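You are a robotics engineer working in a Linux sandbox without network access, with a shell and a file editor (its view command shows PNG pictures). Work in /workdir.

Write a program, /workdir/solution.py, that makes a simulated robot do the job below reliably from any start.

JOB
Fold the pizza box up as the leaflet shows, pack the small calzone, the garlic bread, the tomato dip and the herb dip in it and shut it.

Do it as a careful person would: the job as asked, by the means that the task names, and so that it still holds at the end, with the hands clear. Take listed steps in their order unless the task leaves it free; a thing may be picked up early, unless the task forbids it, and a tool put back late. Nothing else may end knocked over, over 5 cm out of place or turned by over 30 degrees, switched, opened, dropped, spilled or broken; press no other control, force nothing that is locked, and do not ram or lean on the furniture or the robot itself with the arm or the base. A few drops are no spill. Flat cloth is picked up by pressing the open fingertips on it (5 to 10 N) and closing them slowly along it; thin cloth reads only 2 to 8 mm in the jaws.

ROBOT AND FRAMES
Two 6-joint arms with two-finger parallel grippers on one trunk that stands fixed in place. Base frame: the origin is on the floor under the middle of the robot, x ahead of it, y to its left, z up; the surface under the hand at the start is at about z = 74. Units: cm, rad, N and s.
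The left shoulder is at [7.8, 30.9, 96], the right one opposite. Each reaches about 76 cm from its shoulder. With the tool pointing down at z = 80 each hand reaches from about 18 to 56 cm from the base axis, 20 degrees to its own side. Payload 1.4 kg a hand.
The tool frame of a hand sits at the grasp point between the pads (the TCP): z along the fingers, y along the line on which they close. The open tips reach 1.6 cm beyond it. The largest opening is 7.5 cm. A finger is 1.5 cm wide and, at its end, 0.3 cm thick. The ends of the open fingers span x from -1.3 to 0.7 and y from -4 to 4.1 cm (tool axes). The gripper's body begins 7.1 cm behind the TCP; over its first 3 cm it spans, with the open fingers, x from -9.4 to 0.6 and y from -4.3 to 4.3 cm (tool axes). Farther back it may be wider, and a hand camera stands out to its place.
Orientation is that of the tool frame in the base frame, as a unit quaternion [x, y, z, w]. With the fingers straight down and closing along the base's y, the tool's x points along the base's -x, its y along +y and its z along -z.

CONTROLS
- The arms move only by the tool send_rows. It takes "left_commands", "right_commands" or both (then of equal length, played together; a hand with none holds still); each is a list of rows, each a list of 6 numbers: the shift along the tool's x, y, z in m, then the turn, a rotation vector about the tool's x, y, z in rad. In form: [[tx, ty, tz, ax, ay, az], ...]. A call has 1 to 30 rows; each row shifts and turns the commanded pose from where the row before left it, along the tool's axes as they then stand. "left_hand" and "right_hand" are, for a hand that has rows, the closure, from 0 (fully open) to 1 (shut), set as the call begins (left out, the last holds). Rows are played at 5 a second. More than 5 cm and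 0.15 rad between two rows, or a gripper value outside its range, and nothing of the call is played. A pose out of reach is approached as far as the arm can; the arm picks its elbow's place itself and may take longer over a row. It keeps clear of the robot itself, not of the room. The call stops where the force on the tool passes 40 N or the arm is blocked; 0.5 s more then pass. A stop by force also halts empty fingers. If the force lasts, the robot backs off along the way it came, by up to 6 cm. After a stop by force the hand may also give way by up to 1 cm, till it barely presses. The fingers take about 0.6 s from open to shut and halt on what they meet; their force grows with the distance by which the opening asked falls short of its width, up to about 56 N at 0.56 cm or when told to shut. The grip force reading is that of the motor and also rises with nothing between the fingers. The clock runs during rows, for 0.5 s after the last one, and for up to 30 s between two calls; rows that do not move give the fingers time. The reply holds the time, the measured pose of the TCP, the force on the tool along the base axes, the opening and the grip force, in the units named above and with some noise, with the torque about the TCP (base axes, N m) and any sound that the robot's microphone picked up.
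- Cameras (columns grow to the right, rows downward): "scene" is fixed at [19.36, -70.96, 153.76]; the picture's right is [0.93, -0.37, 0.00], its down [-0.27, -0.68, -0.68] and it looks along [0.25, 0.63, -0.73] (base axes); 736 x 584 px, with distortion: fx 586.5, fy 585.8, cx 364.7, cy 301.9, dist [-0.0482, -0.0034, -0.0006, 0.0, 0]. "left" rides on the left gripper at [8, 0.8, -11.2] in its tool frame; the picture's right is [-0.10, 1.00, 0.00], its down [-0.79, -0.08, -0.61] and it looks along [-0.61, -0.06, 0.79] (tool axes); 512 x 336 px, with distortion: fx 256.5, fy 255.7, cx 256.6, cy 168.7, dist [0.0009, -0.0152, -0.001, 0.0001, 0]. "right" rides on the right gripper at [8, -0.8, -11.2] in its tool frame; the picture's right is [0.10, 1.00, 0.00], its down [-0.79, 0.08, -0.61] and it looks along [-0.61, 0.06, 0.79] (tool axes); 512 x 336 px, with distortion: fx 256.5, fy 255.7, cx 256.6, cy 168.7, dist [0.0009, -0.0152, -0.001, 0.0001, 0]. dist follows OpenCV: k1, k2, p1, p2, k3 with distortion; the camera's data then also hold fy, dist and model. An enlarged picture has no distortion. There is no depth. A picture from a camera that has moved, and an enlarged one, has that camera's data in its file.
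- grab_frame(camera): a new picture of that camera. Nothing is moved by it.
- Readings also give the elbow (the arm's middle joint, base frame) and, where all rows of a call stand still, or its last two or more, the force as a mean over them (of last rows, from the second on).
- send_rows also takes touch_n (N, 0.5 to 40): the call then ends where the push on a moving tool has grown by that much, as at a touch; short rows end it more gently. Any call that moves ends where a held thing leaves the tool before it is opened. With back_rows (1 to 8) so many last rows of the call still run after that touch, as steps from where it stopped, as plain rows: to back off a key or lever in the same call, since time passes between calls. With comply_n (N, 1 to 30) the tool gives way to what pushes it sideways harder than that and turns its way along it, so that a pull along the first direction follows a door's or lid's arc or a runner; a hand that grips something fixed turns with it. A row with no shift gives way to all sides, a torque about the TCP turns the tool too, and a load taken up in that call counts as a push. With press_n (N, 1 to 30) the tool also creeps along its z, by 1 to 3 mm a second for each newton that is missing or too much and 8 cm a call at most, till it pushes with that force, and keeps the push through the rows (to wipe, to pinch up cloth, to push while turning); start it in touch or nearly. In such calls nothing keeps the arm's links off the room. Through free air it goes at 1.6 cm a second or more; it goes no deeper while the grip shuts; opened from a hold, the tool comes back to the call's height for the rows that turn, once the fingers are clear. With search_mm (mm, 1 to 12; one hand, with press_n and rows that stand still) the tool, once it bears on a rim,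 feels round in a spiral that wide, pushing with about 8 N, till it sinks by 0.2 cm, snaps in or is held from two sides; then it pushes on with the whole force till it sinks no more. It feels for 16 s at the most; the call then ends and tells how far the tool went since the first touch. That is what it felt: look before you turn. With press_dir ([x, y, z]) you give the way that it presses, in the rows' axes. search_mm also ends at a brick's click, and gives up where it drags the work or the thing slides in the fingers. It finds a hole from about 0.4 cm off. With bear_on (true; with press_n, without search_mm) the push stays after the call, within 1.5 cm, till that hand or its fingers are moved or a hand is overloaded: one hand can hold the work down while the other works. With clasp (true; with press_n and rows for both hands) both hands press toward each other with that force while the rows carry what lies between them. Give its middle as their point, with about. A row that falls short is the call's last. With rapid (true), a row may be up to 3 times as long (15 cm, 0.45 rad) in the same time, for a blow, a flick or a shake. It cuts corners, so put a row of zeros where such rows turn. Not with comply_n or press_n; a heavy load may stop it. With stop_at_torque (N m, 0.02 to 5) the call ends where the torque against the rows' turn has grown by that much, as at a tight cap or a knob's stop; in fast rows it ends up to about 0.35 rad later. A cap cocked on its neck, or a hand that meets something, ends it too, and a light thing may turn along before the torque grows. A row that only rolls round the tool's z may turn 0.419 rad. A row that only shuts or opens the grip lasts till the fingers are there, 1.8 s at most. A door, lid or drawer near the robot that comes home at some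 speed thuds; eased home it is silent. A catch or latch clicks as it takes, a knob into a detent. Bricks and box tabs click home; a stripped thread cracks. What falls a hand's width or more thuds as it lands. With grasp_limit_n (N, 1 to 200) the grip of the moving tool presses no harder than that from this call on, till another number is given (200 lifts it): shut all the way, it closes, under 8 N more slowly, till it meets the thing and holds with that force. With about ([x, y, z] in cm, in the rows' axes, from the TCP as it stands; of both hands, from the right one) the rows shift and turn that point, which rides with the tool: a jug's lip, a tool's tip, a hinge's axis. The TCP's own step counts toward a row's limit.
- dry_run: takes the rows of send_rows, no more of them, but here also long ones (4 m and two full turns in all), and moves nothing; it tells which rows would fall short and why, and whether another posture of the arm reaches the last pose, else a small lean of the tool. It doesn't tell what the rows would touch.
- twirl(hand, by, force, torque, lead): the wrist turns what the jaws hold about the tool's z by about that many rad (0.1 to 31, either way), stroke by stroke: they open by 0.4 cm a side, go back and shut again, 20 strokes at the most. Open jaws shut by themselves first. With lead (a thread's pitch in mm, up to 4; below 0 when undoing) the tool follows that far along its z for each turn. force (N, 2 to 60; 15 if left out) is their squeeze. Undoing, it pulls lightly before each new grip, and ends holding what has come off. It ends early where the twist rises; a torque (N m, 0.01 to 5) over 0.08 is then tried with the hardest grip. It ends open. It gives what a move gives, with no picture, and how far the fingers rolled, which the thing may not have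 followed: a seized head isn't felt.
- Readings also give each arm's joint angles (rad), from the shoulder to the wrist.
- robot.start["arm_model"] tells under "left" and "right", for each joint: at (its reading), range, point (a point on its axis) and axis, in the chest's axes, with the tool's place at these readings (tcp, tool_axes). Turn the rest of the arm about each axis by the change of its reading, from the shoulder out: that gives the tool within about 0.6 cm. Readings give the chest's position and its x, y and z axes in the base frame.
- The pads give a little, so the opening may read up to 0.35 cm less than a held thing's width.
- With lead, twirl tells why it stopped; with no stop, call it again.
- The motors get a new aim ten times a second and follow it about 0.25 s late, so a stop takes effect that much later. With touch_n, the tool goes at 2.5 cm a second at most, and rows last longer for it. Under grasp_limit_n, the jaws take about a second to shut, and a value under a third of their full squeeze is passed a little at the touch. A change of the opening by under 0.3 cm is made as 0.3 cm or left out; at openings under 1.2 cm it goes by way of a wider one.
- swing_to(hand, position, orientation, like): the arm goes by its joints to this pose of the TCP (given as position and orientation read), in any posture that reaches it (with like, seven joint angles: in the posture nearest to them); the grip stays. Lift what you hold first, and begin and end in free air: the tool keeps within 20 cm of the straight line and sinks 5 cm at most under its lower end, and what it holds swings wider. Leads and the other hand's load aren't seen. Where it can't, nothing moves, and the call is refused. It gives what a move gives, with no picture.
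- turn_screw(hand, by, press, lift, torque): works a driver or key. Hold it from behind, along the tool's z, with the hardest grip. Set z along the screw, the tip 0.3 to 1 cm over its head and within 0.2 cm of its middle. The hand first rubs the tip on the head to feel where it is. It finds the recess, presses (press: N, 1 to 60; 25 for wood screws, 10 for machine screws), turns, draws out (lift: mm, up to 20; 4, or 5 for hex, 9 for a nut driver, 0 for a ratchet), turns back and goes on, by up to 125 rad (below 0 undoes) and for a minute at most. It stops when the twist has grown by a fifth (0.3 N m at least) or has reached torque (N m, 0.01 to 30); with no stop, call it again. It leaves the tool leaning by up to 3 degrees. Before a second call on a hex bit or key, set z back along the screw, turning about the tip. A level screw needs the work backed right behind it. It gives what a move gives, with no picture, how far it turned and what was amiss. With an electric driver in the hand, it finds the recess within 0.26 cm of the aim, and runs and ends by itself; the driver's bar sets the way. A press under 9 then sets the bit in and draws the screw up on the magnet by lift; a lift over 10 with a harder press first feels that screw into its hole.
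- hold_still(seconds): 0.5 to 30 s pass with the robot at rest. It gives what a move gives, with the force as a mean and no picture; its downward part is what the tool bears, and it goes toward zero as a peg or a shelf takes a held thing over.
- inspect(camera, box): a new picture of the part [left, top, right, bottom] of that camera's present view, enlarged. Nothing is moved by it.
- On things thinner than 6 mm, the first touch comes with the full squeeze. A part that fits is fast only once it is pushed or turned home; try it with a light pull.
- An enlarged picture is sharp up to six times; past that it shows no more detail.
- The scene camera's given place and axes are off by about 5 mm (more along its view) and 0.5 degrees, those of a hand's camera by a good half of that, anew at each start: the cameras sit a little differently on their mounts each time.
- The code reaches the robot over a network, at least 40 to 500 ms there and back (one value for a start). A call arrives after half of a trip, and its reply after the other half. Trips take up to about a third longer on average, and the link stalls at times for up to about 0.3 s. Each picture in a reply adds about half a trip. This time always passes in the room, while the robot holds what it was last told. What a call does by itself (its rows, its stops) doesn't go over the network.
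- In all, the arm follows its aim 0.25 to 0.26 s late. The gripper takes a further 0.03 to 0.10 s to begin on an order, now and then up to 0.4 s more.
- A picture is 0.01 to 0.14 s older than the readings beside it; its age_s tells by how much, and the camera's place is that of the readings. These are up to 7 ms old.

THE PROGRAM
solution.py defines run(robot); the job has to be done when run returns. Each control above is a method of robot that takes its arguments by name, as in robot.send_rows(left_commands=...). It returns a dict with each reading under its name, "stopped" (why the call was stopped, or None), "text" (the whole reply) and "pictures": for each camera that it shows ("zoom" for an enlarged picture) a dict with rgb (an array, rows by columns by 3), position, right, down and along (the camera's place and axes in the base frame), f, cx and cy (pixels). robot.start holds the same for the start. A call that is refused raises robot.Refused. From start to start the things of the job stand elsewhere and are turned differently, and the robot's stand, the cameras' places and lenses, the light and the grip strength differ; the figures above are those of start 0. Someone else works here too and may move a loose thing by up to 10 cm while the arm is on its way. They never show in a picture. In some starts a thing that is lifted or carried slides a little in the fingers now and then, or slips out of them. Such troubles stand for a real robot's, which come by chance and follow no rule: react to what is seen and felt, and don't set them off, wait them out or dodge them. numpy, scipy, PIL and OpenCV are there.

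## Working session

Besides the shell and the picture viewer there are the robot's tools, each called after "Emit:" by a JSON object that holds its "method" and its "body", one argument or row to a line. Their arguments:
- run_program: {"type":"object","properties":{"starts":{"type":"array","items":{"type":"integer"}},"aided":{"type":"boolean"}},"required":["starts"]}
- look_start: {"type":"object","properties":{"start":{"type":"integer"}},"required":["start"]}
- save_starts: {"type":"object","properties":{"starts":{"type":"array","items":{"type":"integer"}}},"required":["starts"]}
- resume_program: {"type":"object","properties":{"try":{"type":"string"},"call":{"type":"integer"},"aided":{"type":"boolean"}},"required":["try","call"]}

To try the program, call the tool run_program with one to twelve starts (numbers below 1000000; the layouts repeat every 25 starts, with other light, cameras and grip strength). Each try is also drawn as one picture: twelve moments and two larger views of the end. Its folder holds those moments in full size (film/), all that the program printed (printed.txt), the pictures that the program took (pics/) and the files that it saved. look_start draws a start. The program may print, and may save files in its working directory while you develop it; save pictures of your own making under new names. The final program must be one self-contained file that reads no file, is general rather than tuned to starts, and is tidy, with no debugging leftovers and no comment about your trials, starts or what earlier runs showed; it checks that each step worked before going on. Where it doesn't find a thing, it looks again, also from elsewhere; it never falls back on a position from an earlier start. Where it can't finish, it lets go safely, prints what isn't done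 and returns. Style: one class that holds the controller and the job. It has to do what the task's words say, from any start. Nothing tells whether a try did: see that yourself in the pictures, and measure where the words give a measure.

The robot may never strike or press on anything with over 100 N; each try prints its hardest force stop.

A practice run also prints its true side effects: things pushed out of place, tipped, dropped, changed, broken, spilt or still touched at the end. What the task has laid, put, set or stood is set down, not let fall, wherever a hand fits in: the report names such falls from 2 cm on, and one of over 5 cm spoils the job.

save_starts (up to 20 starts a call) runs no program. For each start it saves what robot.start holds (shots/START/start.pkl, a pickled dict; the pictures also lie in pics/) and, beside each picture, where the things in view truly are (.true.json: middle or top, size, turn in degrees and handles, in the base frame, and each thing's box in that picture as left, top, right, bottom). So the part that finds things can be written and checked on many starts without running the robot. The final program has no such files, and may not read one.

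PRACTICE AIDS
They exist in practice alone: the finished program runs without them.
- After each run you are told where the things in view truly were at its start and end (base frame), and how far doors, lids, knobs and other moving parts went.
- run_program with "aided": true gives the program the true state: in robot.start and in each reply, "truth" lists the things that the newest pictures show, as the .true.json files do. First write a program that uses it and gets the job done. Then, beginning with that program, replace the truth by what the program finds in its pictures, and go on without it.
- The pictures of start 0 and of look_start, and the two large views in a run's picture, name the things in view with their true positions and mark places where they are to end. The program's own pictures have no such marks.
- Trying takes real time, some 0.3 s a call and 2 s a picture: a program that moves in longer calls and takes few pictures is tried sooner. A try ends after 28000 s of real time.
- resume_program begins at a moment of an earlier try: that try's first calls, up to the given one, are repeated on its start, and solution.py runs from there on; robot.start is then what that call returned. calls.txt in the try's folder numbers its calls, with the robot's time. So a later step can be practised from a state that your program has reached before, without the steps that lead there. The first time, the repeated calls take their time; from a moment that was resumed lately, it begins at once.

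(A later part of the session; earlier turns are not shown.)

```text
start 59: the program ran to its end; ended at 2778 s after 2249 calls; force stops 0; side effects: none; picture: runs/070_start59/film.png
truly, at the start (base frame, cm): pizza box middle [44.6, -3.1, 74.1], turned 24.0 degrees; small calzone middle [64.8, 44.2, 76.5], turned -100.0 degrees; pizza box inside top [44.5, -3.0, 74.3], turned 24.0 degrees; garlic bread middle [62.5, 31.2, 76.2], turned -100.0 degrees; tomato dip middle [58.7, -36.8, 75.5], turned 29.0 degrees; herb dip middle [43.4, -39.8, 75.5], turned -109.0 degrees; pizza box left side middle [33.5, -8.1, 74.1], turned to 0.0 degrees (shut 90.0, open 0.0); pizza box left front ear middle [38.8, -19.7, 74.1], turned to -0.0 degrees (shut 90.0, open 0.0); pizza box lid flap middle [29.6, 30.0, 74.1], turned to 0.0 degrees (shut 90.0, open 0.0); pizza box left back ear middle [28.4, 3.3, 74.1], turned to 0.0 degrees (shut 90.0, open 0.0); pizza box front wall middle [49.8, -14.6, 74.1], turned to -0.0 degrees (shut 90.0, open 0.0); pizza box wall top middle [50.9, -17.2, 74.1], turned to -0.0 degrees (shut 90.0, open 0.0); pizza box inner wall middle [52.1, -19.7, 74.1], turned to 0.0 degrees (shut 90.0, open 0.0); pizza box lid middle [34.4, 19.4, 74.1], turned to 0.0 degrees (shut 90.0, open 0.0); pizza box right lid wing middle [44.4, 24.3, 74.1], turned to 0.0 degrees (shut 90.0, open 0.0); pizza box back wall middle [39.4, 8.4, 74.1], turned to -0.0 degrees (shut 90.0, open 0.0)
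truly, at the end (base frame, cm): pizza box middle [40.3, -10.9, 74.1], turned 6.0 degrees; pizza box left front ear middle [34.7, -21.5, 76.6], turned to 89.6 degrees (shut 90.0, open 0.0); pizza box wall top middle [41.4, -20.7, 79.1], turned to 88.5 degrees (shut 90.0, open 0.0); pizza box front wall middle [41.4, -21.0, 76.6], turned to 89.4 degrees (shut 90.0, open 0.0); pizza box inner wall middle [41.3, -20.3, 76.7], turned to 90.6 degrees (shut 90.0, open 0.0); pizza box lid flap middle [41.3, -19.9, 76.4], turned to 85.3 degrees (shut 90.0, open 0.0); pizza box left side middle [30.7, -12.0, 76.6], turned to 89.6 degrees (shut 90.0, open 0.0); pizza box left lid wing middle [31.0, -11.5, 76.8], turned to 88.5 degrees (shut 90.0, open 0.0); pizza box right front ear middle [48.1, -20.0, 76.6], turned to 89.6 degrees (shut 90.0, open 0.0); pizza box lid middle [40.2, -10.2, 78.7], turned to 94.4 degrees (shut 90.0, open 0.0); pizza box right lid wing middle [49.4, -9.5, 76.8], turned to 89.2 degrees (shut 90.0, open 0.0); pizza box right side middle [49.9, -9.9, 76.6], turned to 89.6 degrees (shut 90.0, open 0.0); pizza box left back ear middle [32.3, -1.9, 76.6], turned to 89.4 degrees (shut 90.0, open 0.0); serving board middle [63.7, 38.4, 74.5], turned 170.0 degrees; pizza box back wall middle [39.1, -0.7, 76.6], turned to 87.5 degrees (shut 90.0, open 0.0); pizza box right back ear middle [46.1, -0.4, 76.6], turned to 89.4 degrees (shut 90.0, open 0.0)
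truly, parts that move: pizza box left side turns from 90 (shut) to 0 (open) degrees: 0 at the start, 0 to 142.9 on the way, 89.6 at the end; pizza box left front ear turns from 90 (shut) to 0 (open) degrees: -0 at the start, -31 to 141.6 on the way, 89.6 at the end; pizza box lid flap turns from 90 (shut) to 0 (open) degrees: 0 at the start, -17.3 to 122.1 on the way, 85.3 at the end; pizza box left back ear turns from 90 (shut) to 0 (open) degrees: 0 at the start, -14.8 to 149 on the way, 89.4 at the end; pizza box front wall turns from 90 (shut) to 0 (open) degrees: -0 at the start, -0 to 93.5 on the way, 89.4 at the end; pizza box wall top turns from 90 (shut) to 0 (open) degrees: -0 at the start, -1.4 to 98.3 on the way, 88.5 at the end; pizza box inner wall turns from 90 (shut) to 0 (open) degrees: 0 at the start, -1.5 to 109.2 on the way, 90.6 at the end; pizza box lid turns from 90 (shut) to 0 (open) degrees: 0 at the start, -1.5 to 94.5 on the way, 94.4 at the end
Could not shut the box: the lid does not stay shut.

start 61: the program ran to its end; ended at 2320 s after 2344 calls; force stops 0; side effects: none; picture: runs/070_start61/film.png
truly, at the start (base frame, cm): pizza box middle [41.2, 2.2, 74.1], turned -12.0 degrees; small calzone middle [40.4, 51.6, 76.5], turned 30.0 degrees; pizza box inside top [41.3, 2.4, 74.3], turned -12.0 degrees; garlic bread middle [51.8, 58.2, 76.2], turned 30.0 degrees; tomato dip middle [58.5, -38.2, 75.5], turned 24.0 degrees; herb dip middle [31.3, -37.3, 75.5], turned 16.0 degrees; serving board middle [45.6, 54.6, 74.5], turned -60.0 degrees; pizza box lid flap middle [49.1, 37.7, 74.1], turned to 0.0 degrees (shut 90.0, open 0.0); pizza box left lid wing middle [35.8, 29.1, 74.1], turned to 0.0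 degrees (shut 90.0, open 0.0); pizza box inner wall middle [37.3, -15.5, 74.1], turned to 0.0 degrees (shut 90.0, open 0.0); pizza box lid middle [46.6, 26.4, 74.1], turned to 0.0 degrees (shut 90.0, open 0.0); pizza box wall top middle [37.9, -12.8, 74.1], turned to -0.0 degrees (shut 90.0, open 0.0); pizza box front wall middle [38.5, -10.1, 74.1], turned to -0.0 degrees (shut 90.0, open 0.0); pizza box right front ear middle [50.3, -12.8, 74.1], turned to -0.0 degrees (shut 90.0, open 0.0); pizza box left back ear middle [32.1, 17.1, 74.1], turned to 0.0 degrees (shut 90.0, open 0.0)
truly, at the end (base frame, cm): pizza box wall top middle [42.5, -21.6, 79.1], turned to 88.5 degrees (shut 90.0, open 0.0); pizza box front wall middle [42.6, -22.0, 76.6], turned to 89.4 degrees (shut 90.0, open 0.0); pizza box inner wall middle [42.5, -21.2, 76.7], turned to 90.6 degrees (shut 90.0, open 0.0); pizza box lid flap middle [42.4, -20.8, 76.4], turned to 85.6 degrees (shut 90.0, open 0.0); pizza box left side middle [31.9, -12.9, 76.6], turned to 89.6 degrees (shut 90.0, open 0.0); pizza box left lid wing middle [32.2, -12.4, 76.8], turned to 88.4 degrees (shut 90.0, open 0.0); serving board middle [45.7, 54.6, 74.5], turned -60.0 degrees; pizza box lid middle [41.4, -11.1, 78.7], turned to 94.2 degrees (shut 90.0, open 0.0); pizza box right lid wing middle [50.6, -10.4, 76.8], turned to 89.2 degrees (shut 90.0, open 0.0); pizza box right side middle [51.1, -10.8, 76.6], turned to 89.6 degrees (shut 90.0, open 0.0); pizza box left back ear middle [33.5, -2.8, 76.6], turned to 89.7 degrees (shut 90.0, open 0.0); pizza box back wall middle [40.4, -1.6, 76.6], turned to 87.7 degrees (shut 90.0, open 0.0)
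truly, parts that move: pizza box lid flap turns from 90 (shut) to 0 (open) degrees: 0 at the start, -18.4 to 123.3 on the way, 85.6 at the end; pizza box left lid wing turns from 90 (shut) to 0 (open) degrees: 0 at the start, -0.8 to 148 on the way, 88.4 at the end; pizza box inner wall turns from 90 (shut) to 0 (open) degrees: 0 at the start, -1.5 to 108.5 on the way, 90.6 at the end; pizza box lid turns from 90 (shut) to 0 (open) degrees: 0 at the start, -14.6 to 94.3 on the way, 94.2 at the end; pizza box wall top turns from 90 (shut) to 0 (open) degrees: -0 at the start, -1.2 to 98.3 on the way, 88.5 at the end; pizza box front wall turns from 90 (shut) to 0 (open) degrees: -0 at the start, -0 to 93.6 on the way, 89.4 at the end; pizza box right front ear turns from 90 (shut) to 0 (open) degrees: -0 at the start, -33.9 to 146.7 on the way, 89.6 at the end; pizza box left back ear turns from 90 (shut) to 0 (open) degrees: 0 at the start, -16.1 to 149.3 on the way, 89.7 at the end

start 63: the program ran to its end; ended at 1877 s after 1486 calls; force stops 0; side effects: none; picture: runs/070_start63/film.png
truly, at the start (base frame, cm): pizza box middle [42.6, -7.0, 74.1], turned -6.0 degrees; small calzone middle [49.6, 47.8, 76.5], turned 158.0 degrees; pizza box inside top [42.6, -6.9, 74.3], turned -6.0 degrees; garlic bread middle [37.4, 52.8, 76.2], turned 158.0 degrees; tomato dip middle [60.3, -23.1, 75.5], turned -110.0 degrees; herb dip middle [39.4, -35.6, 75.5], turned 147.0 degrees; pizza box left side middle [30.5, -5.7, 74.1], turned to 0.0 degrees (shut 90.0, open 0.0); pizza box left front ear middle [29.1, -18.4, 74.1], turned to -0.0 degrees (shut 90.0, open 0.0); serving board middle [44.1, 50.2, 74.5], turned 68.0 degrees; pizza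 box front wall middle [41.2, -19.6, 74.1], turned to -0.0 degrees (shut 90.0, open 0.0); pizza box left back ear middle [31.9, 6.8, 74.1], turned to 0.0 degrees (shut 90.0, open 0.0); pizza box wall top middle [40.9, -22.4, 74.1], turned to -0.0 degrees (shut 90.0, open 0.0); pizza box back wall middle [43.9, 5.5, 74.1], turned to -0.0 degrees (shut 90.0, open 0.0); pizza box inner wall middle [40.6, -25.1, 74.1], turned to 0.0 degrees (shut 90.0, open 0.0); pizza box right side middle [54.6, -8.4, 74.1], turned to 0.0 degrees (shut 90.0, open 0.0); pizza box right front ear middle [53.2, -21.0, 74.1], turned to -0.0 degrees (shut 90.0, open 0.0)
truly, at the end (base frame, cm): pizza box middle [39.6, -13.1, 74.1], turned 4.0 degrees; pizza box wall top middle [40.3, -23.0, 79.1], turned to 86.8 degrees (shut 90.0, open 0.0); pizza box front wall middle [40.3, -23.3, 76.6], turned to 89.4 degrees (shut 90.0, open 0.0); pizza box inner wall middle [40.3, -22.6, 76.7], turned to 92.3 degrees (shut 90.0, open 0.0); pizza box lid flap middle [40.2, -22.2, 76.4], turned to 87.4 degrees (shut 90.0, open 0.0); serving board middle [44.1, 50.2, 74.5], turned 68.0 degrees; pizza box left side middle [30.0, -13.8, 76.6], turned to 89.6 degrees (shut 90.0, open 0.0); pizza box left lid wing middle [30.4, -13.5, 76.8], turned to 88.2 degrees (shut 90.0, open 0.0); pizza box right front ear middle [47.0, -22.5, 76.6], turned to 89.6 degrees (shut 90.0, open 0.0); pizza box lid middle [39.6, -12.6, 78.7], turned to 92.7 degrees (shut 90.0, open 0.0); pizza box right lid wing middle [48.8, -12.2, 76.8], turned to 89.1 degrees (shut 90.0, open 0.0); pizza box right side middle [49.3, -12.5, 76.6], turned to 89.6 degrees (shut 90.0, open 0.0); pizza box back wall middle [38.9, -3.0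, 76.6], turned to 89.2 degrees (shut 90.0, open 0.0); pizza box right back ear middle [45.9, -3.1, 76.6], turned to 94.9 degrees (shut 90.0, open 0.0)
truly, parts that move: pizza box left side turns from 90 (shut) to 0 (open) degrees: 0 at the start, 0 to 142.6 on the way, 89.6 at the end; pizza box left front ear turns from 90 (shut) to 0 (open) degrees: -0 at the start, -28 to 141.2 on the way, 89.6 at the end; pizza box front wall turns from 90 (shut) to 0 (open) degrees: -0 at the start, -3.6 to 94.2 on the way, 89.4 at the end; pizza box left back ear turns from 90 (shut) to 0 (open) degrees: 0 at the start, -14.3 to 159.2 on the way, 93.9 at the end; pizza box wall top turns from 90 (shut) to 0 (open) degrees: -0 at the start, -1.4 to 98.3 on the way, 86.8 at the end; pizza box back wall turns from 90 (shut) to 0 (open) degrees: -0 at the start, -2.6 to 90.7 on the way, 89.2 at the end; pizza box inner wall turns from 90 (shut) to 0 (open) degrees: 0 at the start, -1.5 to 109.5 on the way, 92.3 at the end; pizza box right side turns from 90 (shut) to 0 (open) degrees: 0 at the start, 0 to 145.7 on the way, 89.6 at the end

start 64: the program ran to its end; ended at 1961 s after 1672 calls; force stops 0; side effects: none; picture: runs/070_start64/film.png
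truly, at the start (base frame, cm): pizza box middle [39.1, -3.2, 74.1], turned 37.0 degrees; small calzone middle [51.5, 46.0, 76.5], turned 87.0 degrees; pizza box inside top [39.0, -3.1, 74.3], turned 37.0 degrees; garlic bread middle [52.4, 59.1, 76.2], turned 87.0 degrees; tomato dip middle [27.3, -39.6, 75.5], turned -32.0 degrees; herb dip middle [38.1, -34.3, 75.5], turned 176.0 degrees; pizza box left side middle [29.5, -10.6, 74.1], turned to 0.0 degrees (shut 90.0, open 0.0); pizza box left front ear middle [37.3, -20.7, 74.1], turned to -0.0 degrees (shut 90.0, open 0.0); pizza box left back ear middle [21.9, -0.6, 74.1], turned to 0.0 degrees (shut 90.0, open 0.0); pizza box front wall middle [46.8, -13.3, 74.1], turned to -0.0 degrees (shut 90.0, open 0.0); pizza box wall top middle [48.5, -15.5, 74.1], turned to -0.0 degrees (shut 90.0, open 0.0); pizza box back wall middle [31.4, 6.8, 74.1], turned to -0.0 degrees (shut 90.0, open 0.0); pizza box inner wall middle [50.2, -17.6, 74.1], turned to 0.0 degrees (shut 90.0, open 0.0); serving board middle [52.0, 51.9, 74.5], turned -3.0 degrees; pizza box right side middle [48.7, 4.1, 74.1], turned to 0.0 degrees (shut 90.0, open 0.0); pizza box right front ear middle [56.5, -6.0, 74.1], turned to -0.0 degrees (shut 90.0, open 0.0)
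truly, at the end (base frame, cm): pizza box middle [40.0, -7.3, 74.1], turned 5.0 degrees; small calzone middle [36.4, -4.2, 75.8], turned -83.0 degrees; pizza box inside top [40.0, -7.1, 74.3], turned 5.0 degrees; garlic bread middle [43.9, -4.1, 75.5], turned -85.0 degrees; tomato dip middle [37.0, -14.2, 75.8], turned 34.0 degrees; herb dip middle [44.9, -12.3, 75.8], turned -89.0 degrees; pizza box lid flap middle [40.6, -14.6, 90.3], turned to -6.2 degrees (shut 90.0, open 0.0); pizza box left front ear middle [34.1, -17.6, 76.6], turned to 89.6 degrees (shut 90.0, open 0.0); pizza box wall top middle [40.8, -17.1, 79.1], turned to 87.8 degrees (shut 90.0, open 0.0); pizza box front wall middle [40.8, -17.4, 76.6], turned to 89.4 degrees (shut 90.0, open 0.0); pizza box inner wall middle [40.7, -16.7, 76.7], turned to 91.3 degrees (shut 90.0, open 0.0); pizza box left lid wing middle [30.7, -6.8, 82.6], turned to 87.9 degrees (shut 90.0, open 0.0); serving board middle [52.0, 52.0, 74.5], turned -3.0 degrees; pizza box left side middle [30.4, -8.0, 76.6], turned to 89.6 degrees (shut 90.0, open 0.0); pizza box lid middle [39.8, -4.8, 84.1], turned to 65.3 degrees (shut 90.0, open 0.0); pizza box right lid wing middle [49.1, -5.3, 82.6], turned to 87.9 degrees (shut 90.0, open 0.0)
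truly, parts that move: pizza box left side turns from 90 (shut) to 0 (open) degrees: 0 at the start, 0 to 142.9 on the way, 89.6 at the end; pizza box left front ear turns from 90 (shut) to 0 (open) degrees: -0 at the start, -30.3 to 139.1 on the way, 89.6 at the end; pizza box left back ear turns from 90 (shut) to 0 (open) degrees: 0 at the start, -14.8 to 148.3 on the way, 89.1 at the end; pizza box front wall turns from 90 (shut) to 0 (open) degrees: -0 at the start, -0 to 93.3 on the way, 89.4 at the end; pizza box wall top turns from 90 (shut) to 0 (open) degrees: -0 at the start, -1.7 to 98.3 on the way, 87.8 at the end; pizza box back wall turns from 90 (shut) to 0 (open) degrees: -0 at the start, -1.5 to 90.9 on the way, 83.2 at the end; pizza box inner wall turns from 90 (shut) to 0 (open) degrees: 0 at the start, -1.7 to 106.9 on the way, 91.3 at the end; pizza box right side turns from 90 (shut) to 0 (open) degrees: 0 at the start, 0 to 145.4 on the way, 89.6 at the end
Could not shut the box: the flap does not go in.
Could not shut the box: the lid does not stay shut.
Could not shut the box: the lid does not stay shut.

start 66: the program ran to its end; ended at 1765 s after 1525 calls; force stops 0; side effects: none; picture: runs/070_start66/film.png
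truly, at the start (base frame, cm): pizza box middle [53.2, 2.6, 74.1], turned 24.0 degrees; small calzone middle [68.3, 44.4, 76.5], turned 142.0 degrees; pizza box inside top [53.1, 2.8, 74.3], turned 24.0 degrees; garlic bread middle [57.9, 52.5, 76.2], turned 142.0 degrees; tomato dip middle [53.0, -25.7, 75.5], turned 99.0 degrees; herb dip middle [65.2, -33.5, 75.5], turned -94.0 degrees; pizza box lid flap middle [38.5, 35.9, 74.1], turned to 0.0 degrees (shut 90.0, open 0.0); pizza box lid middle [43.2, 25.3, 74.1], turned to 0.0 degrees (shut 90.0, open 0.0); serving board middle [63.6, 48.1, 74.5], turned 52.0 degrees; pizza box right lid wing middle [53.3, 30.1, 74.1], turned to 0.0 degrees (shut 90.0, open 0.0); pizza box left lid wing middle [32.9, 21.1, 74.1], turned to 0.0 degrees (shut 90.0, open 0.0); pizza box left front ear middle [47.3, -13.9, 74.1], turned to -0.0 degrees (shut 90.0, open 0.0)
truly, at the end (base frame, cm): pizza box middle [38.5, -10.6, 74.1], turned 2.0 degrees; pizza box wall top middle [38.8, -20.4, 79.1], turned to 89.0 degrees (shut 90.0, open 0.0); pizza box front wall middle [38.8, -20.8, 76.6], turned to 89.4 degrees (shut 90.0, open 0.0); pizza box inner wall middle [38.8, -20.1, 76.7], turned to 90.8 degrees (shut 90.0, open 0.0); pizza box lid flap middle [38.8, -19.6, 76.4], turned to 84.7 degrees (shut 90.0, open 0.0); pizza box right front ear middle [45.6, -20.2, 76.6], turned to 89.6 degrees (shut 90.0, open 0.0); pizza box left side middle [28.8, -10.9, 76.6], turned to 89.6 degrees (shut 90.0, open 0.0); pizza box left lid wing middle [29.2, -10.4, 76.8], turned to 88.2 degrees (shut 90.0, open 0.0); pizza box lid middle [38.5, -9.9, 78.7], turned to 94.4 degrees (shut 90.0, open 0.0); pizza box right side middle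 [48.2, -10.3, 76.6], turned to 89.6 degrees (shut 90.0, open 0.0); pizza box right lid wing middle [47.7, -9.8, 76.8], turned to 88.2 degrees (shut 90.0, open 0.0); pizza box left back ear middle [31.3, -1.0, 76.6], turned to 89.4 degrees (shut 90.0, open 0.0); pizza box back wall middle [38.2, -0.3, 76.6], turned to 87.5 degrees (shut 90.0, open 0.0); serving board middle [63.1, 48.0, 74.5], turned 53.0 degrees; pizza box right back ear middle [45.1, -0.5, 76.6], turned to 89.4 degrees (shut 90.0, open 0.0)
truly, parts that move: pizza box lid flap turns from 90 (shut) to 0 (open) degrees: 0 at the start, -19.6 to 108.9 on the way, 84.7 at the end; pizza box lid turns from 90 (shut) to 0 (open) degrees: 0 at the start, -1.4 to 94.5 on the way, 94.4 at the end; pizza box right lid wing turns from 90 (shut) to 0 (open) degrees: 0 at the start, -0.3 to 148.7 on the way, 88.2 at the end; pizza box left lid wing turns from 90 (shut) to 0 (open) degrees: 0 at the start, -0.5 to 148.1 on the way, 88.2 at the end; pizza box left front ear turns from 90 (shut) to 0 (open) degrees: -0 at the start, -31.5 to 138 on the way, 89.6 at the end; pizza box left back ear turns from 90 (shut) to 0 (open) degrees: 0 at the start, -14.8 to 159.4 on the way, 89.4 at the end; pizza box back wall turns from 90 (shut) to 0 (open) degrees: -0 at the start, -3.9 to 91.2 on the way, 87.5 at the end; pizza box right back ear turns from 90 (shut) to 0 (open) degrees: 0 at the start, -24.3 to 156.5 on the way, 89.4 at the end

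start 67: the program ran to its end; ended at 1796 s after 1479 calls; force stops 1, the hardest at 40 N; side effects: none; picture: runs/070_start67/film.png
truly, at the start (base frame, cm): pizza box middle [40.8, -0.7, 74.1], turned 31.0 degrees; small calzone middle [42.9, 41.3, 76.5], turned 66.0 degrees; pizza box inside top [40.7, -0.6, 74.3], turned 31.0 degrees; garlic bread middle [48.4, 53.3, 76.2], turned 66.0 degrees; tomato dip middle [62.5, -39.6, 75.5], turned -77.0 degrees; herb dip middle [46.9, -35.0, 75.5], turned -40.0 degrees; pizza box right lid wing middle [37.4, 26.5, 74.1], turned to 0.0 degrees (shut 90.0, open 0.0); pizza box left side middle [30.5, -7.0, 74.1], turned to 0.0 degrees (shut 90.0, open 0.0); pizza box left front ear middle [37.1, -17.9, 74.1], turned to 0.0 degrees (shut 90.0, open 0.0); pizza box lid middle [28.0, 20.4, 74.1], turned to 0.0 degrees (shut 90.0, open 0.0); pizza box right back ear middle [44.7, 16.3, 74.1], turned to 0.0 degrees (shut 90.0, open 0.0); pizza box back wall middle [34.3, 10.1, 74.1], turned to -0.0 degrees (shut 90.0, open 0.0); pizza box lid flap middle [22.0, 30.4, 74.1], turned to 0.0 degrees (shut 90.0, open 0.0); pizza box front wall middle [47.4, -11.5, 74.1], turned to -0.0 degrees (shut 90.0, open 0.0); pizza box left back ear middle [24.0, 3.8, 74.1], turned to 0.0 degrees (shut 90.0, open 0.0); pizza box wall top middle [48.8, -13.9, 74.1], turned to -0.0 degrees (shut 90.0, open 0.0)
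truly, at the end (base frame, cm): pizza box middle [39.5, -13.2, 74.1], turned 5.0 degrees; pizza box wall top middle [40.3, -23.1, 79.1], turned to 87.6 degrees (shut 90.0, open 0.0); pizza box front wall middle [40.3, -23.4, 76.6], turned to 89.4 degrees (shut 90.0, open 0.0); pizza box inner wall middle [40.3, -22.7, 76.7], turned to 91.5 degrees (shut 90.0, open 0.0); pizza box lid flap middle [40.2, -22.2, 76.4], turned to 85.3 degrees (shut 90.0, open 0.0); serving board middle [45.8, 46.6, 74.5], turned -25.0 degrees; pizza box left side middle [29.8, -14.1, 76.6], turned to 89.6 degrees (shut 90.0, open 0.0); pizza box left lid wing middle [30.2, -13.6, 76.8], turned to 88.3 degrees (shut 90.0, open 0.0); pizza box right front ear middle [47.0, -22.5, 76.6], turned to 89.6 degrees (shut 90.0, open 0.0); pizza box lid middle [39.4, -12.5, 78.7], turned to 94.4 degrees (shut 90.0, open 0.0); pizza box right lid wing middle [48.6, -12.0, 76.8], turned to 88.7 degrees (shut 90.0, open 0.0); pizza box right side middle [49.1, -12.4, 76.6], turned to 89.6 degrees (shut 90.0, open 0.0); pizza box left back ear middle [31.7, -4.0, 76.6], turned to 89.4 degrees (shut 90.0, open 0.0); pizza box back wall middle [38.6, -3.0, 76.6], turned to 87.5 degrees (shut 90.0, open 0.0)
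truly, parts that move: pizza box right lid wing turns from 90 (shut) to 0 (open) degrees: 0 at the start, -0.5 to 149.1 on the way, 88.7 at the end; pizza box left side turns from 90 (shut) to 0 (open) degrees: 0 at the start, 0 to 143.1 on the way, 89.6 at the end; pizza box left front ear turns from 90 (shut) to 0 (open) degrees: 0 at the start, -31.8 to 140 on the way, 89.6 at the end; pizza box lid turns from 90 (shut) to 0 (open) degrees: 0 at the start, -1.5 to 94.5 on the way, 94.4 at the end; pizza box right back ear turns from 90 (shut) to 0 (open) degrees: 0 at the start, -23.7 to 160.4 on the way, 89.5 at the end; pizza box back wall turns from 90 (shut) to 0 (open) degrees: -0 at the start, -2.2 to 90.9 on the way, 87.5 at the end; pizza box lid flap turns from 90 (shut) to 0 (open) degrees: 0 at the start, -20.4 to 120.5 on the way, 85.3 at the end; pizza box front wall turns from 90 (shut) to 0 (open) degrees: -0 at the start, -0 to 93.3 on the way, 89.4 at the end
Could not raise the sides and fold the front ears in: a move was stopped.

start 68: the program ran to its end; ended at 1929 s after 1298 calls; force stops 0; side effects: none; picture: runs/070_start68/film.png
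truly, at the start (base frame, cm): pizza box middle [37.8, -19.1, 74.1], turned -7.0 degrees; small calzone middle [34.1, 45.1, 76.5], turned -73.0 degrees; pizza box inside top [37.8, -18.9, 74.3], turned -7.0 degrees; garlic bread middle [37.9, 32.5, 76.2], turned -73.0 degrees; tomato dip middle [29.8, -48.2, 75.5], turned 164.0 degrees; herb dip middle [53.4, -49.8, 75.5], turned -127.0 degrees; serving board middle [35.8, 39.3, 74.5], turned -163.0 degrees; pizza box inner wall middle [35.5, -37.1, 74.1], turned to 0.0 degrees (shut 90.0, open 0.0); pizza box left front ear middle [24.2, -30.2, 74.1], turned to -0.0 degrees (shut 90.0, open 0.0); pizza box wall top middle [35.8, -34.4, 74.1], turned to -0.0 degrees (shut 90.0, open 0.0); pizza box lid flap middle [42.4, 17.0, 74.1], turned to 0.0 degrees (shut 90.0, open 0.0); pizza box front wall middle [36.2, -31.6, 74.1], turned to -0.0 degrees (shut 90.0, open 0.0); pizza box left lid wing middle [29.9, 7.2, 74.1], turned to 0.0 degrees (shut 90.0, open 0.0); pizza box right front ear middle [48.2, -33.3, 74.1], turned to -0.0 degrees (shut 90.0, open 0.0); pizza box lid middle [40.9, 5.4, 74.1], turned to 0.0 degrees (shut 90.0, open 0.0); pizza box left side middle [25.8, -17.6, 74.1], turned to 0.0 degrees (shut 90.0, open 0.0)
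truly, at the end (base frame, cm): pizza box middle [41.3, -14.6, 74.1], turned -3.0 degrees; serving board middle [35.7, 39.4, 74.5], turned -163.0 degrees; pizza box wall top middle [40.8, -24.4, 79.1], turned to 87.7 degrees (shut 90.0, open 0.0); pizza box front wall middle [40.7, -24.8, 76.6], turned to 89.4 degrees (shut 90.0, open 0.0); pizza box inner wall middle [40.8, -24.0, 76.7], turned to 91.4 degrees (shut 90.0, open 0.0); pizza box lid flap middle [40.8, -23.6, 76.4], turned to 85.4 degrees (shut 90.0, open 0.0); pizza box left side middle [31.6, -14.1, 76.6], turned to 89.6 degrees (shut 90.0, open 0.0); pizza box left lid wing middle [32.1, -13.7, 76.8], turned to 89.0 degrees (shut 90.0, open 0.0); pizza box lid middle [41.3, -13.9, 78.7], turned to 94.4 degrees (shut 90.0, open 0.0); pizza box right side middle [50.9, -15.1, 76.6], turned to 89.6 degrees (shut 90.0, open 0.0); pizza box back wall middle [41.8, -4.3, 76.6], turned to 87.6 degrees (shut 90.0, open 0.0)
truly, parts that move: pizza box inner wall turns from 90 (shut) to 0 (open) degrees: 0 at the start, -1.5 to 108.6 on the way, 91.4 at the end; pizza box left front ear turns from 90 (shut) to 0 (open) degrees: -0 at the start, -34.9 to 143.7 on the way, 89.6 at the end; pizza box wall top turns from 90 (shut) to 0 (open) degrees: -0 at the start, -1.5 to 98.5 on the way, 87.7 at the end; pizza box lid flap turns from 90 (shut) to 0 (open) degrees: 0 at the start, -17.2 to 117.9 on the way, 85.4 at the end; pizza box front wall turns from 90 (shut) to 0 (open) degrees: -0 at the start, -0 to 92.6 on the way, 89.4 at the end; pizza box left lid wing turns from 90 (shut) to 0 (open) degrees: 0 at the start, -0.4 to 149.3 on the way, 89 at the end; pizza box right front ear turns from 90 (shut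) to 0 (open) degrees: -0 at the start, -33.1 to 142.5 on the way, 89.6 at the end; pizza box lid turns from 90 (shut) to 0 (open) degrees: 0 at the start, -1.5 to 94.4 on the way, 94.4 at the end

start 70: the program ran to its end; ended at 1758 s after 1330 calls; force stops 1, the hardest at 40 N; side effects: none; picture: runs/070_start70/film.png
truly, at the start (base frame, cm): pizza box middle [48.6, -20.6, 74.1], turned 8.0 degrees; small calzone middle [39.4, 33.0, 76.5], turned 18.0 degrees; pizza box inside top [48.6, -20.4, 74.3], turned 8.0 degrees; garlic bread middle [52.0, 36.9, 76.2], turned 18.0 degrees; tomato dip middle [37.7, -55.9, 75.5], turned -65.0 degrees; herb dip middle [31.4, -40.0, 75.5], turned 156.0 degrees; pizza box left front ear middle [38.4, -34.9, 74.1], turned to -0.0 degrees (shut 90.0, open 0.0); pizza box left side middle [36.6, -22.3, 74.1], turned to 0.0 degrees (shut 90.0, open 0.0); serving board middle [45.1, 34.7, 74.5], turned -72.0 degrees; pizza box front wall middle [50.3, -33.1, 74.1], turned to -0.0 degrees (shut 90.0, open 0.0); pizza box wall top middle [50.7, -35.9, 74.1], turned to -0.0 degrees (shut 90.0, open 0.0); pizza box inner wall middle [51.1, -38.6, 74.1], turned to 0.0 degrees (shut 90.0, open 0.0); pizza box left back ear middle [34.9, -9.8, 74.1], turned to 0.0 degrees (shut 90.0, open 0.0); pizza box back wall middle [46.9, -8.1, 74.1], turned to -0.0 degrees (shut 90.0, open 0.0); pizza box right front ear middle [62.3, -31.6, 74.1], turned to -0.0 degrees (shut 90.0, open 0.0); pizza box right side middle [60.6, -18.9, 74.1], turned to 0.0 degrees (shut 90.0, open 0.0)
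truly, at the end (base frame, cm): pizza box middle [40.0, -19.7, 74.1], turned -3.0 degrees; pizza box wall top middle [39.5, -29.6, 79.1], turned to 87.9 degrees (shut 90.0, open 0.0); pizza box front wall middle [39.5, -29.9, 76.6], turned to 89.4 degrees (shut 90.0, open 0.0); pizza box inner wall middle [39.5, -29.2, 76.7], turned to 91.3 degrees (shut 90.0, open 0.0); pizza box lid flap middle [39.6, -28.8, 76.4], turned to 85.3 degrees (shut 90.0, open 0.0); serving board middle [45.1, 34.8, 74.5], turned -72.0 degrees; pizza box left side middle [30.3, -19.3, 76.6], turned to 89.6 degrees (shut 90.0, open 0.0); pizza box left lid wing middle [30.8, -18.9, 76.8], turned to 88.6 degrees (shut 90.0, open 0.0); pizza box lid middle [40.0, -19.0, 78.7], turned to 94.4 degrees (shut 90.0, open 0.0); pizza box right lid wing middle [49.2, -19.7, 76.8], turned to 88.9 degrees (shut 90.0, open 0.0); pizza box right side middle [49.6, -20.2, 76.6], turned to 89.6 degrees (shut 90.0, open 0.0); pizza box left back ear middle [33.6, -9.6, 76.6], turned to 89.7 degrees (shut 90.0, open 0.0); pizza box back wall middle [40.5, -9.5, 76.6], turned to 87.6 degrees (shut 90.0, open 0.0)
truly, parts that move: pizza box left front ear turns from 90 (shut) to 0 (open) degrees: -0 at the start, -32.4 to 145.5 on the way, 89.6 at the end; pizza box left side turns from 90 (shut) to 0 (open) degrees: 0 at the start, 0 to 142.9 on the way, 89.6 at the end; pizza box front wall turns from 90 (shut) to 0 (open) degrees: -0 at the start, -0 to 92.5 on the way, 89.4 at the end; pizza box wall top turns from 90 (shut) to 0 (open) degrees: -0 at the start, -1.6 to 98.3 on the way, 87.9 at the end; pizza box inner wall turns from 90 (shut) to 0 (open) degrees: 0 at the start, -1.5 to 109 on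 the way, 91.3 at the end; pizza box left back ear turns from 90 (shut) to 0 (open) degrees: 0 at the start, -14.9 to 151.5 on the way, 89.7 at the end; pizza box back wall turns from 90 (shut) to 0 (open) degrees: -0 at the start, -2.7 to 90.6 on the way, 87.6 at the end; pizza box right front ear turns from 90 (shut) to 0 (open) degrees: -0 at the start, -33.3 to 139.4 on the way, 89.6 at the end
Could not roll the front wall: a move was stopped.

start 71: the program ran to its end; ended at 1693 s after 1491 calls; force stops 0; side effects: none; picture: runs/070_start71/film.png
truly, at the start (base frame, cm): pizza box middle [39.2, 6.5, 74.1], turned 5.0 degrees; small calzone middle [74.6, 44.2, 76.5], turned -169.0 degrees; pizza box inside top [39.2, 6.6, 74.3], turned 5.0 degrees; garlic bread middle [61.6, 41.9, 76.2], turned -169.0 degrees; tomato dip middle [32.3, -22.7, 75.5], turned -67.0 degrees; herb dip middle [45.4, -30.6, 75.5], turned 39.0 degrees; pizza box left front ear middle [28.3, -7.3, 74.1], turned to -0.0 degrees (shut 90.0, open 0.0); pizza box wall top middle [40.6, -8.9, 74.1], turned to -0.0 degrees (shut 90.0, open 0.0); pizza box front wall middle [40.4, -6.1, 74.1], turned to -0.0 degrees (shut 90.0, open 0.0); pizza box inner wall middle [40.9, -11.6, 74.1], turned to 0.0 degrees (shut 90.0, open 0.0); pizza box left side middle [27.2, 5.4, 74.1], turned to 0.0 degrees (shut 90.0, open 0.0); pizza box lid flap middle [36.0, 42.7, 74.1], turned to 0.0 degrees (shut 90.0, open 0.0); pizza box right front ear middle [52.4, -5.2, 74.1], turned to -0.0 degrees (shut 90.0, open 0.0); pizza box right side middle [51.3, 7.5, 74.1], turned to 0.0 degrees (shut 90.0, open 0.0); pizza box left lid wing middle [25.9, 30.4, 74.1], turned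 to 0.0 degrees (shut 90.0, open 0.0); pizza box lid middle [37.1, 31.1, 74.1], turned to 0.0 degrees (shut 90.0, open 0.0)
truly, at the end (base frame, cm): pizza box middle [40.3, -10.7, 74.1], turned 7.0 degrees; pizza box left front ear middle [34.9, -21.3, 76.6], turned to 89.6 degrees (shut 90.0, open 0.0); pizza box wall top middle [41.5, -20.4, 79.1], turned to 87.2 degrees (shut 90.0, open 0.0); pizza box front wall middle [41.6, -20.8, 76.6], turned to 89.4 degrees (shut 90.0, open 0.0); pizza box inner wall middle [41.5, -20.1, 76.7], turned to 91.9 degrees (shut 90.0, open 0.0); pizza box left side middle [30.7, -11.9, 76.6], turned to 89.4 degrees (shut 90.0, open 0.0); pizza box left lid wing middle [31.1, -11.7, 76.8], turned to 88.9 degrees (shut 90.0, open 0.0); pizza box lid middle [40.2, -10.2, 78.7], turned to 91.7 degrees (shut 90.0, open 0.0); pizza box right lid wing middle [49.4, -9.3, 76.8], turned to 88.9 degrees (shut 90.0, open 0.0); pizza box right side middle [49.9, -9.4, 76.6], turned to 89.5 degrees (shut 90.0, open 0.0); pizza box left back ear middle [32.2, -1.8, 76.6], turned to 89.7 degrees (shut 90.0, open 0.0); pizza box back wall middle [39.0, -0.6, 76.6], turned to 90.2 degrees (shut 90.0, open 0.0); serving board middle [67.6, 43.1, 74.5], turned 101.0 degrees
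truly, parts that move: pizza box left front ear turns from 90 (shut) to 0 (open) degrees: -0 at the start, -33.1 to 141 on the way, 89.6 at the end; pizza box wall top turns from 90 (shut) to 0 (open) degrees: -0 at the start, -1.5 to 98.3 on the way, 87.2 at the end; pizza box front wall turns from 90 (shut) to 0 (open) degrees: -0 at the start, -0 to 93.5 on the way, 89.4 at the end; pizza box inner wall turns from 90 (shut) to 0 (open) degrees: 0 at the start, -1.5 to 109.2 on the way, 91.9 at the end; pizza box left side turns from 90 (shut) to 0 (open) degrees: 0 at the start, 0 to 144.2 on the way, 89.4 at the end; pizza box lid flap turns from 90 (shut) to 0 (open) degrees: 0 at the start, -20 to 121.2 on the way, 88.6 at the end; pizza box right front ear turns from 90 (shut) to 0 (open) degrees: -0 at the start, -34.2 to 141.3 on the way, 89.6 at the end; pizza box right side turns from 90 (shut) to 0 (open) degrees: 0 at the start, 0 to 145.7 on the way, 89.5 at the end
```

```bash
cd /workdir
for s in 51 64; do echo "## $s"; sed -n '/^== herb/,$p' runs/070_start$s/log.txt | head -42 | cut -c1-150; done
```

```text
## 51
== herb: call 1242, 1686 s, real 2579
look 1247 0.76 [40.3 -11.8 6. ] lfe=97(90) rfe=96(90)
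look 1264 0.70 [40.3 -11.7 6.1] ba=12 li=16(15) fl=57(57) rfe=97(90)
brace 0.08333333333333333 [-0.16 0.91 1.62 0.86 0.59 -0.32]
 swung l [0.3 6.6 10.4] e [0.3 -1.2 1.3] F [-1 2 0] w0.00 ba=90 li=34
 swung 1276 r [-0. -9.8 2.6] e [0. 0.2 -0.1] F [-1 0 12] w0.88
 over l [0.2 7.7 6.9] e [0.2 -0.4 1.2] F [0 9 26] w6.19 lbe=108 rbe=107 li=49
 over 1297 r [-0.3 -9.3 4. ] e [-0.2 0.3 0. ] F [-1 -1 0] w2.98
look 1306 0.72 [40.3 -11.6 5.8] li=50(49) fl=51(57) lbe=89(108) lw=82(90) rbe=96(107)
 cradle r [-0. -6.6 12.4] e [-0. -0. 0.2] F [-1 0 1] w5.90 lbe=103 rbe=103 fl=62 li=62
 cradle r [-0. -6.2 11.4] e [-0. -0. -0.2] F [2 0 1] w5.92 lbe=98 rbe=98 fl=83 li=65
 cradle r [-0. -5.9 11.1] e [-0. -0.1 -0.3] F [2 -2 0] w5.14 lbe=94 rbe=95 fl=102
 cradle r [-0.1 -5.6 10.9] e [-0.1 -0.2 -0.5] F [0 -3 1] w4.47 fl=117
 cradle r [-0.1 -5.6 10.8] e [-0.1 -0.2 -0.5] F [0 -3 2] w3.80 lbe=91 fl=123
 cradle r [-0.2 -6. 8.5] e [-0.2 0.2 -0.3] F [0 -2 1] w3.80 li=74
 cradle 1325 r [-0.2 -6.4 5.9] e [-0.2 0.2 -0.4] F [0 -1 1] w3.80 li=83
 home l [0.1 6.9 6.4] e [0.3 -0.9 1.5] F [-3 3 16] w6.22
look 1338 0.68 [40.4 -11.8 5.5] li=65(65) fl=67(74) lfe=97(90)
look 1345 0.72 [40.4 -11.9 5.6] li=60(60) fl=75(74) lw=82(90)
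 cradle r [-0. -6.4 11.6] e [-0. -0.1 -0.2] F [0 0 1] w5.29 li=64
 cradle r [-0. -5.6 11.5] e [-0. 0.6 -0.1] F [0 -1 0] w5.31 fl=97
 cradle r [-0. -5.1 11.2] e [-0. 0.7 -0.2] F [1 -2 0] w5.04 fl=112
 cradle r [-0.1 -4.9 10.7] e [-0.1 0.5 -0.6] F [0 -3 1] w4.45 fl=125
 cradle r [-0.1 -4.9 10.7] e [-0.1 0.5 -0.6] F [0 -3 2] w3.78 fl=129
 cradle r [-0.2 -5.3 8.5] e [-0.2 0.9 -0.3] F [1 -2 1] w3.78 li=73
 cradle 1366 r [-0.1 -5.8 6.3] e [-0.1 0.8 -0. ] F [0 -1 1] w3.78 li=81
 home l [0.2 7.3 6.4] e [0.5 -0.9 1.5] F [-2 3 16] w6.22
look 1379 0.75 [40.4 -11.9 5.7] li=72(73) fl=81(78) lfe=98(90) lw=83(90)
look 1386 0.71 [40.4 -12. 5.6] li=57(57) fl=88(78) lw=82(90)
 cradle r [0.2 -6.1 11.5] e [0.2 -0.1 -0. ] F [0 0 1] w4.81 fl=93 li=64
 cradle r [0.1 -5.1 11. ] e [0.1 1.1 -0.6] F [-1 -2 0] w4.83 fl=109
 cradle r [0.1 -4.5 10.6] e [0.1 1.3 -0.8] F [0 -2 0] w5.14 fl=124
 cradle r [0.1 -3.6 10.8] e [0.1 1.8 -0.5] F [0 -1 2] w4.45 fl=133
 cradle r [-0. -3.2 10.9] e [-0. 2.2 -0.4] F [0 0 2] w3.63 fl=146
 cradle r [0. -3.6 9. ] e [0. 2.6 0.2] F [0 0 1] w3.78 ba=87 li=71
 cradle 1405 r [0. -4.1 6.8] e [0. 2.5 0.5] F [0 0 2] w3.78 rbe=92 li=80
 home l [0.2 6.1 6.7] e [0.4 -2.2 1.8] F [-1 0 14] w6.19 ba=90
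look 1418 0.76 [40.5 -12.4 5.4] li=79(80) fl=79(77) lw=83(90)
look 1440 0.79 [40.4 -12.4 5.4] li=71(71) fl=-10(-4) lfe=98(90) rfe=98(90)
FAIL 1442 shut:2358 RuntimeError: the lid does not stay shut
 end li=66
look 1464 0.71 [40.4 -12.4 5.4] ba=83 li=66(66) fl=-4(-4) lfe=98(90) lw=82(89)
## 64
== herb: call 1262, 1513 s, real 2294
look 1267 0.76 [40.4 -9.5 9. ] lfe=97(90)
look 1286 0.78 [40.4 -9.4 9. ] ba=5 li=13(12) fl=57(59) lfe=97(90)
brace 0.08802001322095684 [-0.08 0.94 1.55 0.83 0.58 -0.24]
 swung l [0.1 6.8 10.4] e [0.1 -1. 1.2] F [-2 2 0] w0.00 ba=90 li=31
 swung 1296 r [0.1 -9.6 2.5] e [0.2 0.3 -0.2] F [-3 -2 11] w0.88
 over l [0.1 7.7 6.6] e [0.1 -0.3 0.9] F [0 9 25] w6.26 lbe=100 li=51 rbe=100
 over 1317 r [-0.3 -9.3 4.1] e [-0.3 0.2 0.1] F [-2 -1 0] w2.97
look 1326 0.85 [40.4 -9.3 8.7] li=51(51) fl=54(59) lbe=84(101) rbe=94(101)
 cradle r [-0.2 -6.7 12.2] e [-0.2 -0.1 0. ] F [0 0 0] w5.92 fl=64 li=62
 cradle r [-0.2 -6.2 11.2] e [-0.2 -0.1 -0.4] F [3 0 0] w5.92 fl=82 li=65
 cradle r [-0.2 -5.8 11. ] e [-0.2 0. -0.4] F [1 -2 1] w5.14 lbe=94 fl=102 rbe=95
 cradle r [-0.3 -5.6 11. ] e [-0.3 -0.1 -0.4] F [0 -2 2] w4.44 fl=115
 cradle r [-0.3 -5.6 11. ] e [-0.3 -0.2 -0.4] F [0 -4 2] w3.78 lbe=90 fl=121
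 cradle r [-0.4 -6.2 8.3] e [-0.4 -0. -0.5] F [0 -3 1] w3.78 li=74
 cradle 1345 r [-0.4 -6.7 5.8] e [-0.4 -0.1 -0.5] F [0 -3 2] w3.78 li=83
 home l [0.1 7. 6.2] e [0.2 -0.8 1.4] F [-2 2 17] w6.26
look 1358 0.81 [40.4 -9.4 8.7] li=62(63) fl=71(72)
look 1365 0.82 [40.5 -9.6 8.7] li=58(57) fl=67(72) lfe=97(90) lbe=84(90)
 cradle r [-0.2 -6.4 12. ] e [-0.2 -0. 0.1] F [0 0 0] w5.49 li=63
 cradle r [-0.3 -5.6 11.5] e [-0.3 0.6 -0.1] F [1 0 1] w5.49 fl=94
 cradle r [-0.3 -5.1 11.2] e [-0.3 0.7 -0.3] F [1 -1 0] w5.11 fl=110
 cradle r [-0.4 -5.1 10.8] e [-0.4 0.3 -0.5] F [0 -2 1] w4.44 fl=122 li=66
 cradle r [-0.5 -5. 10.6] e [-0.5 0.4 -0.8] F [1 -3 2] w3.78 fl=127
 cradle r [-0.5 -5.6 8.3] e [-0.5 0.6 -0.5] F [0 -2 2] w3.78 li=74
 cradle 1384 r [-0.5 -6. 6. ] e [-0.5 0.6 -0.3] F [0 -3 1] w3.78 li=82
 home l [0.1 7.3 6.2] e [0.2 -0.8 1.3] F [-2 4 15] w6.26
look 1397 0.83 [40.5 -9.5 8.6] li=67(68) fl=78(76) lfe=97(90)
look 1402 0.81 [40.5 -9.5 8.6] li=67(68) fl=78(76) lfe=97(90)
 cradle r [0.1 -6.5 11.8] e [0.1 -0.3 0.1] F [0 0 0] w5.18 li=64
 cradle r [-0.1 -5.4 11.3] e [-0.1 0.7 -0.3] F [3 -1 1] w5.21 fl=104
 cradle r [-0.2 -4.8 11. ] e [-0.2 1. -0.4] F [2 -2 0] w5.21 fl=121
 cradle r [-0.6 -3.9 10.9] e [-0.6 1.5 -0.4] F [0 -2 1] w4.44 fl=132
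 cradle r [-0.7 -3.6 11. ] e [-0.7 1.8 -0.3] F [0 -1 2] w3.81 fl=141
 cradle r [-0.7 -4.4 8.7] e [-0.7 1.8 -0.1] F [0 -2 1] w3.74 li=71
 cradle 1425 r [-0.7 -4.9 6.5] e [-0.7 1.6 0.2] F [0 -1 1] w3.74 li=79
 home l [0.3 6.4 6.6] e [0.3 -1.7 1.7] F [-1 2 14] w6.26
travel miss right [-40. 20. 5. -12. 117. -23.]
look 1438 0.64 [40.2 -9.9 7.4] ERR [-0.1 0.4 0.3] li=66(64) fl=129(123)
FAIL 1438 shut:2347 lower_lid:2338 RuntimeError: the flap does not go in
 end
look 1460 0.75 [39.8 -8.9 4.1] ba=49(50) li=48(48) fl=74(84)
```

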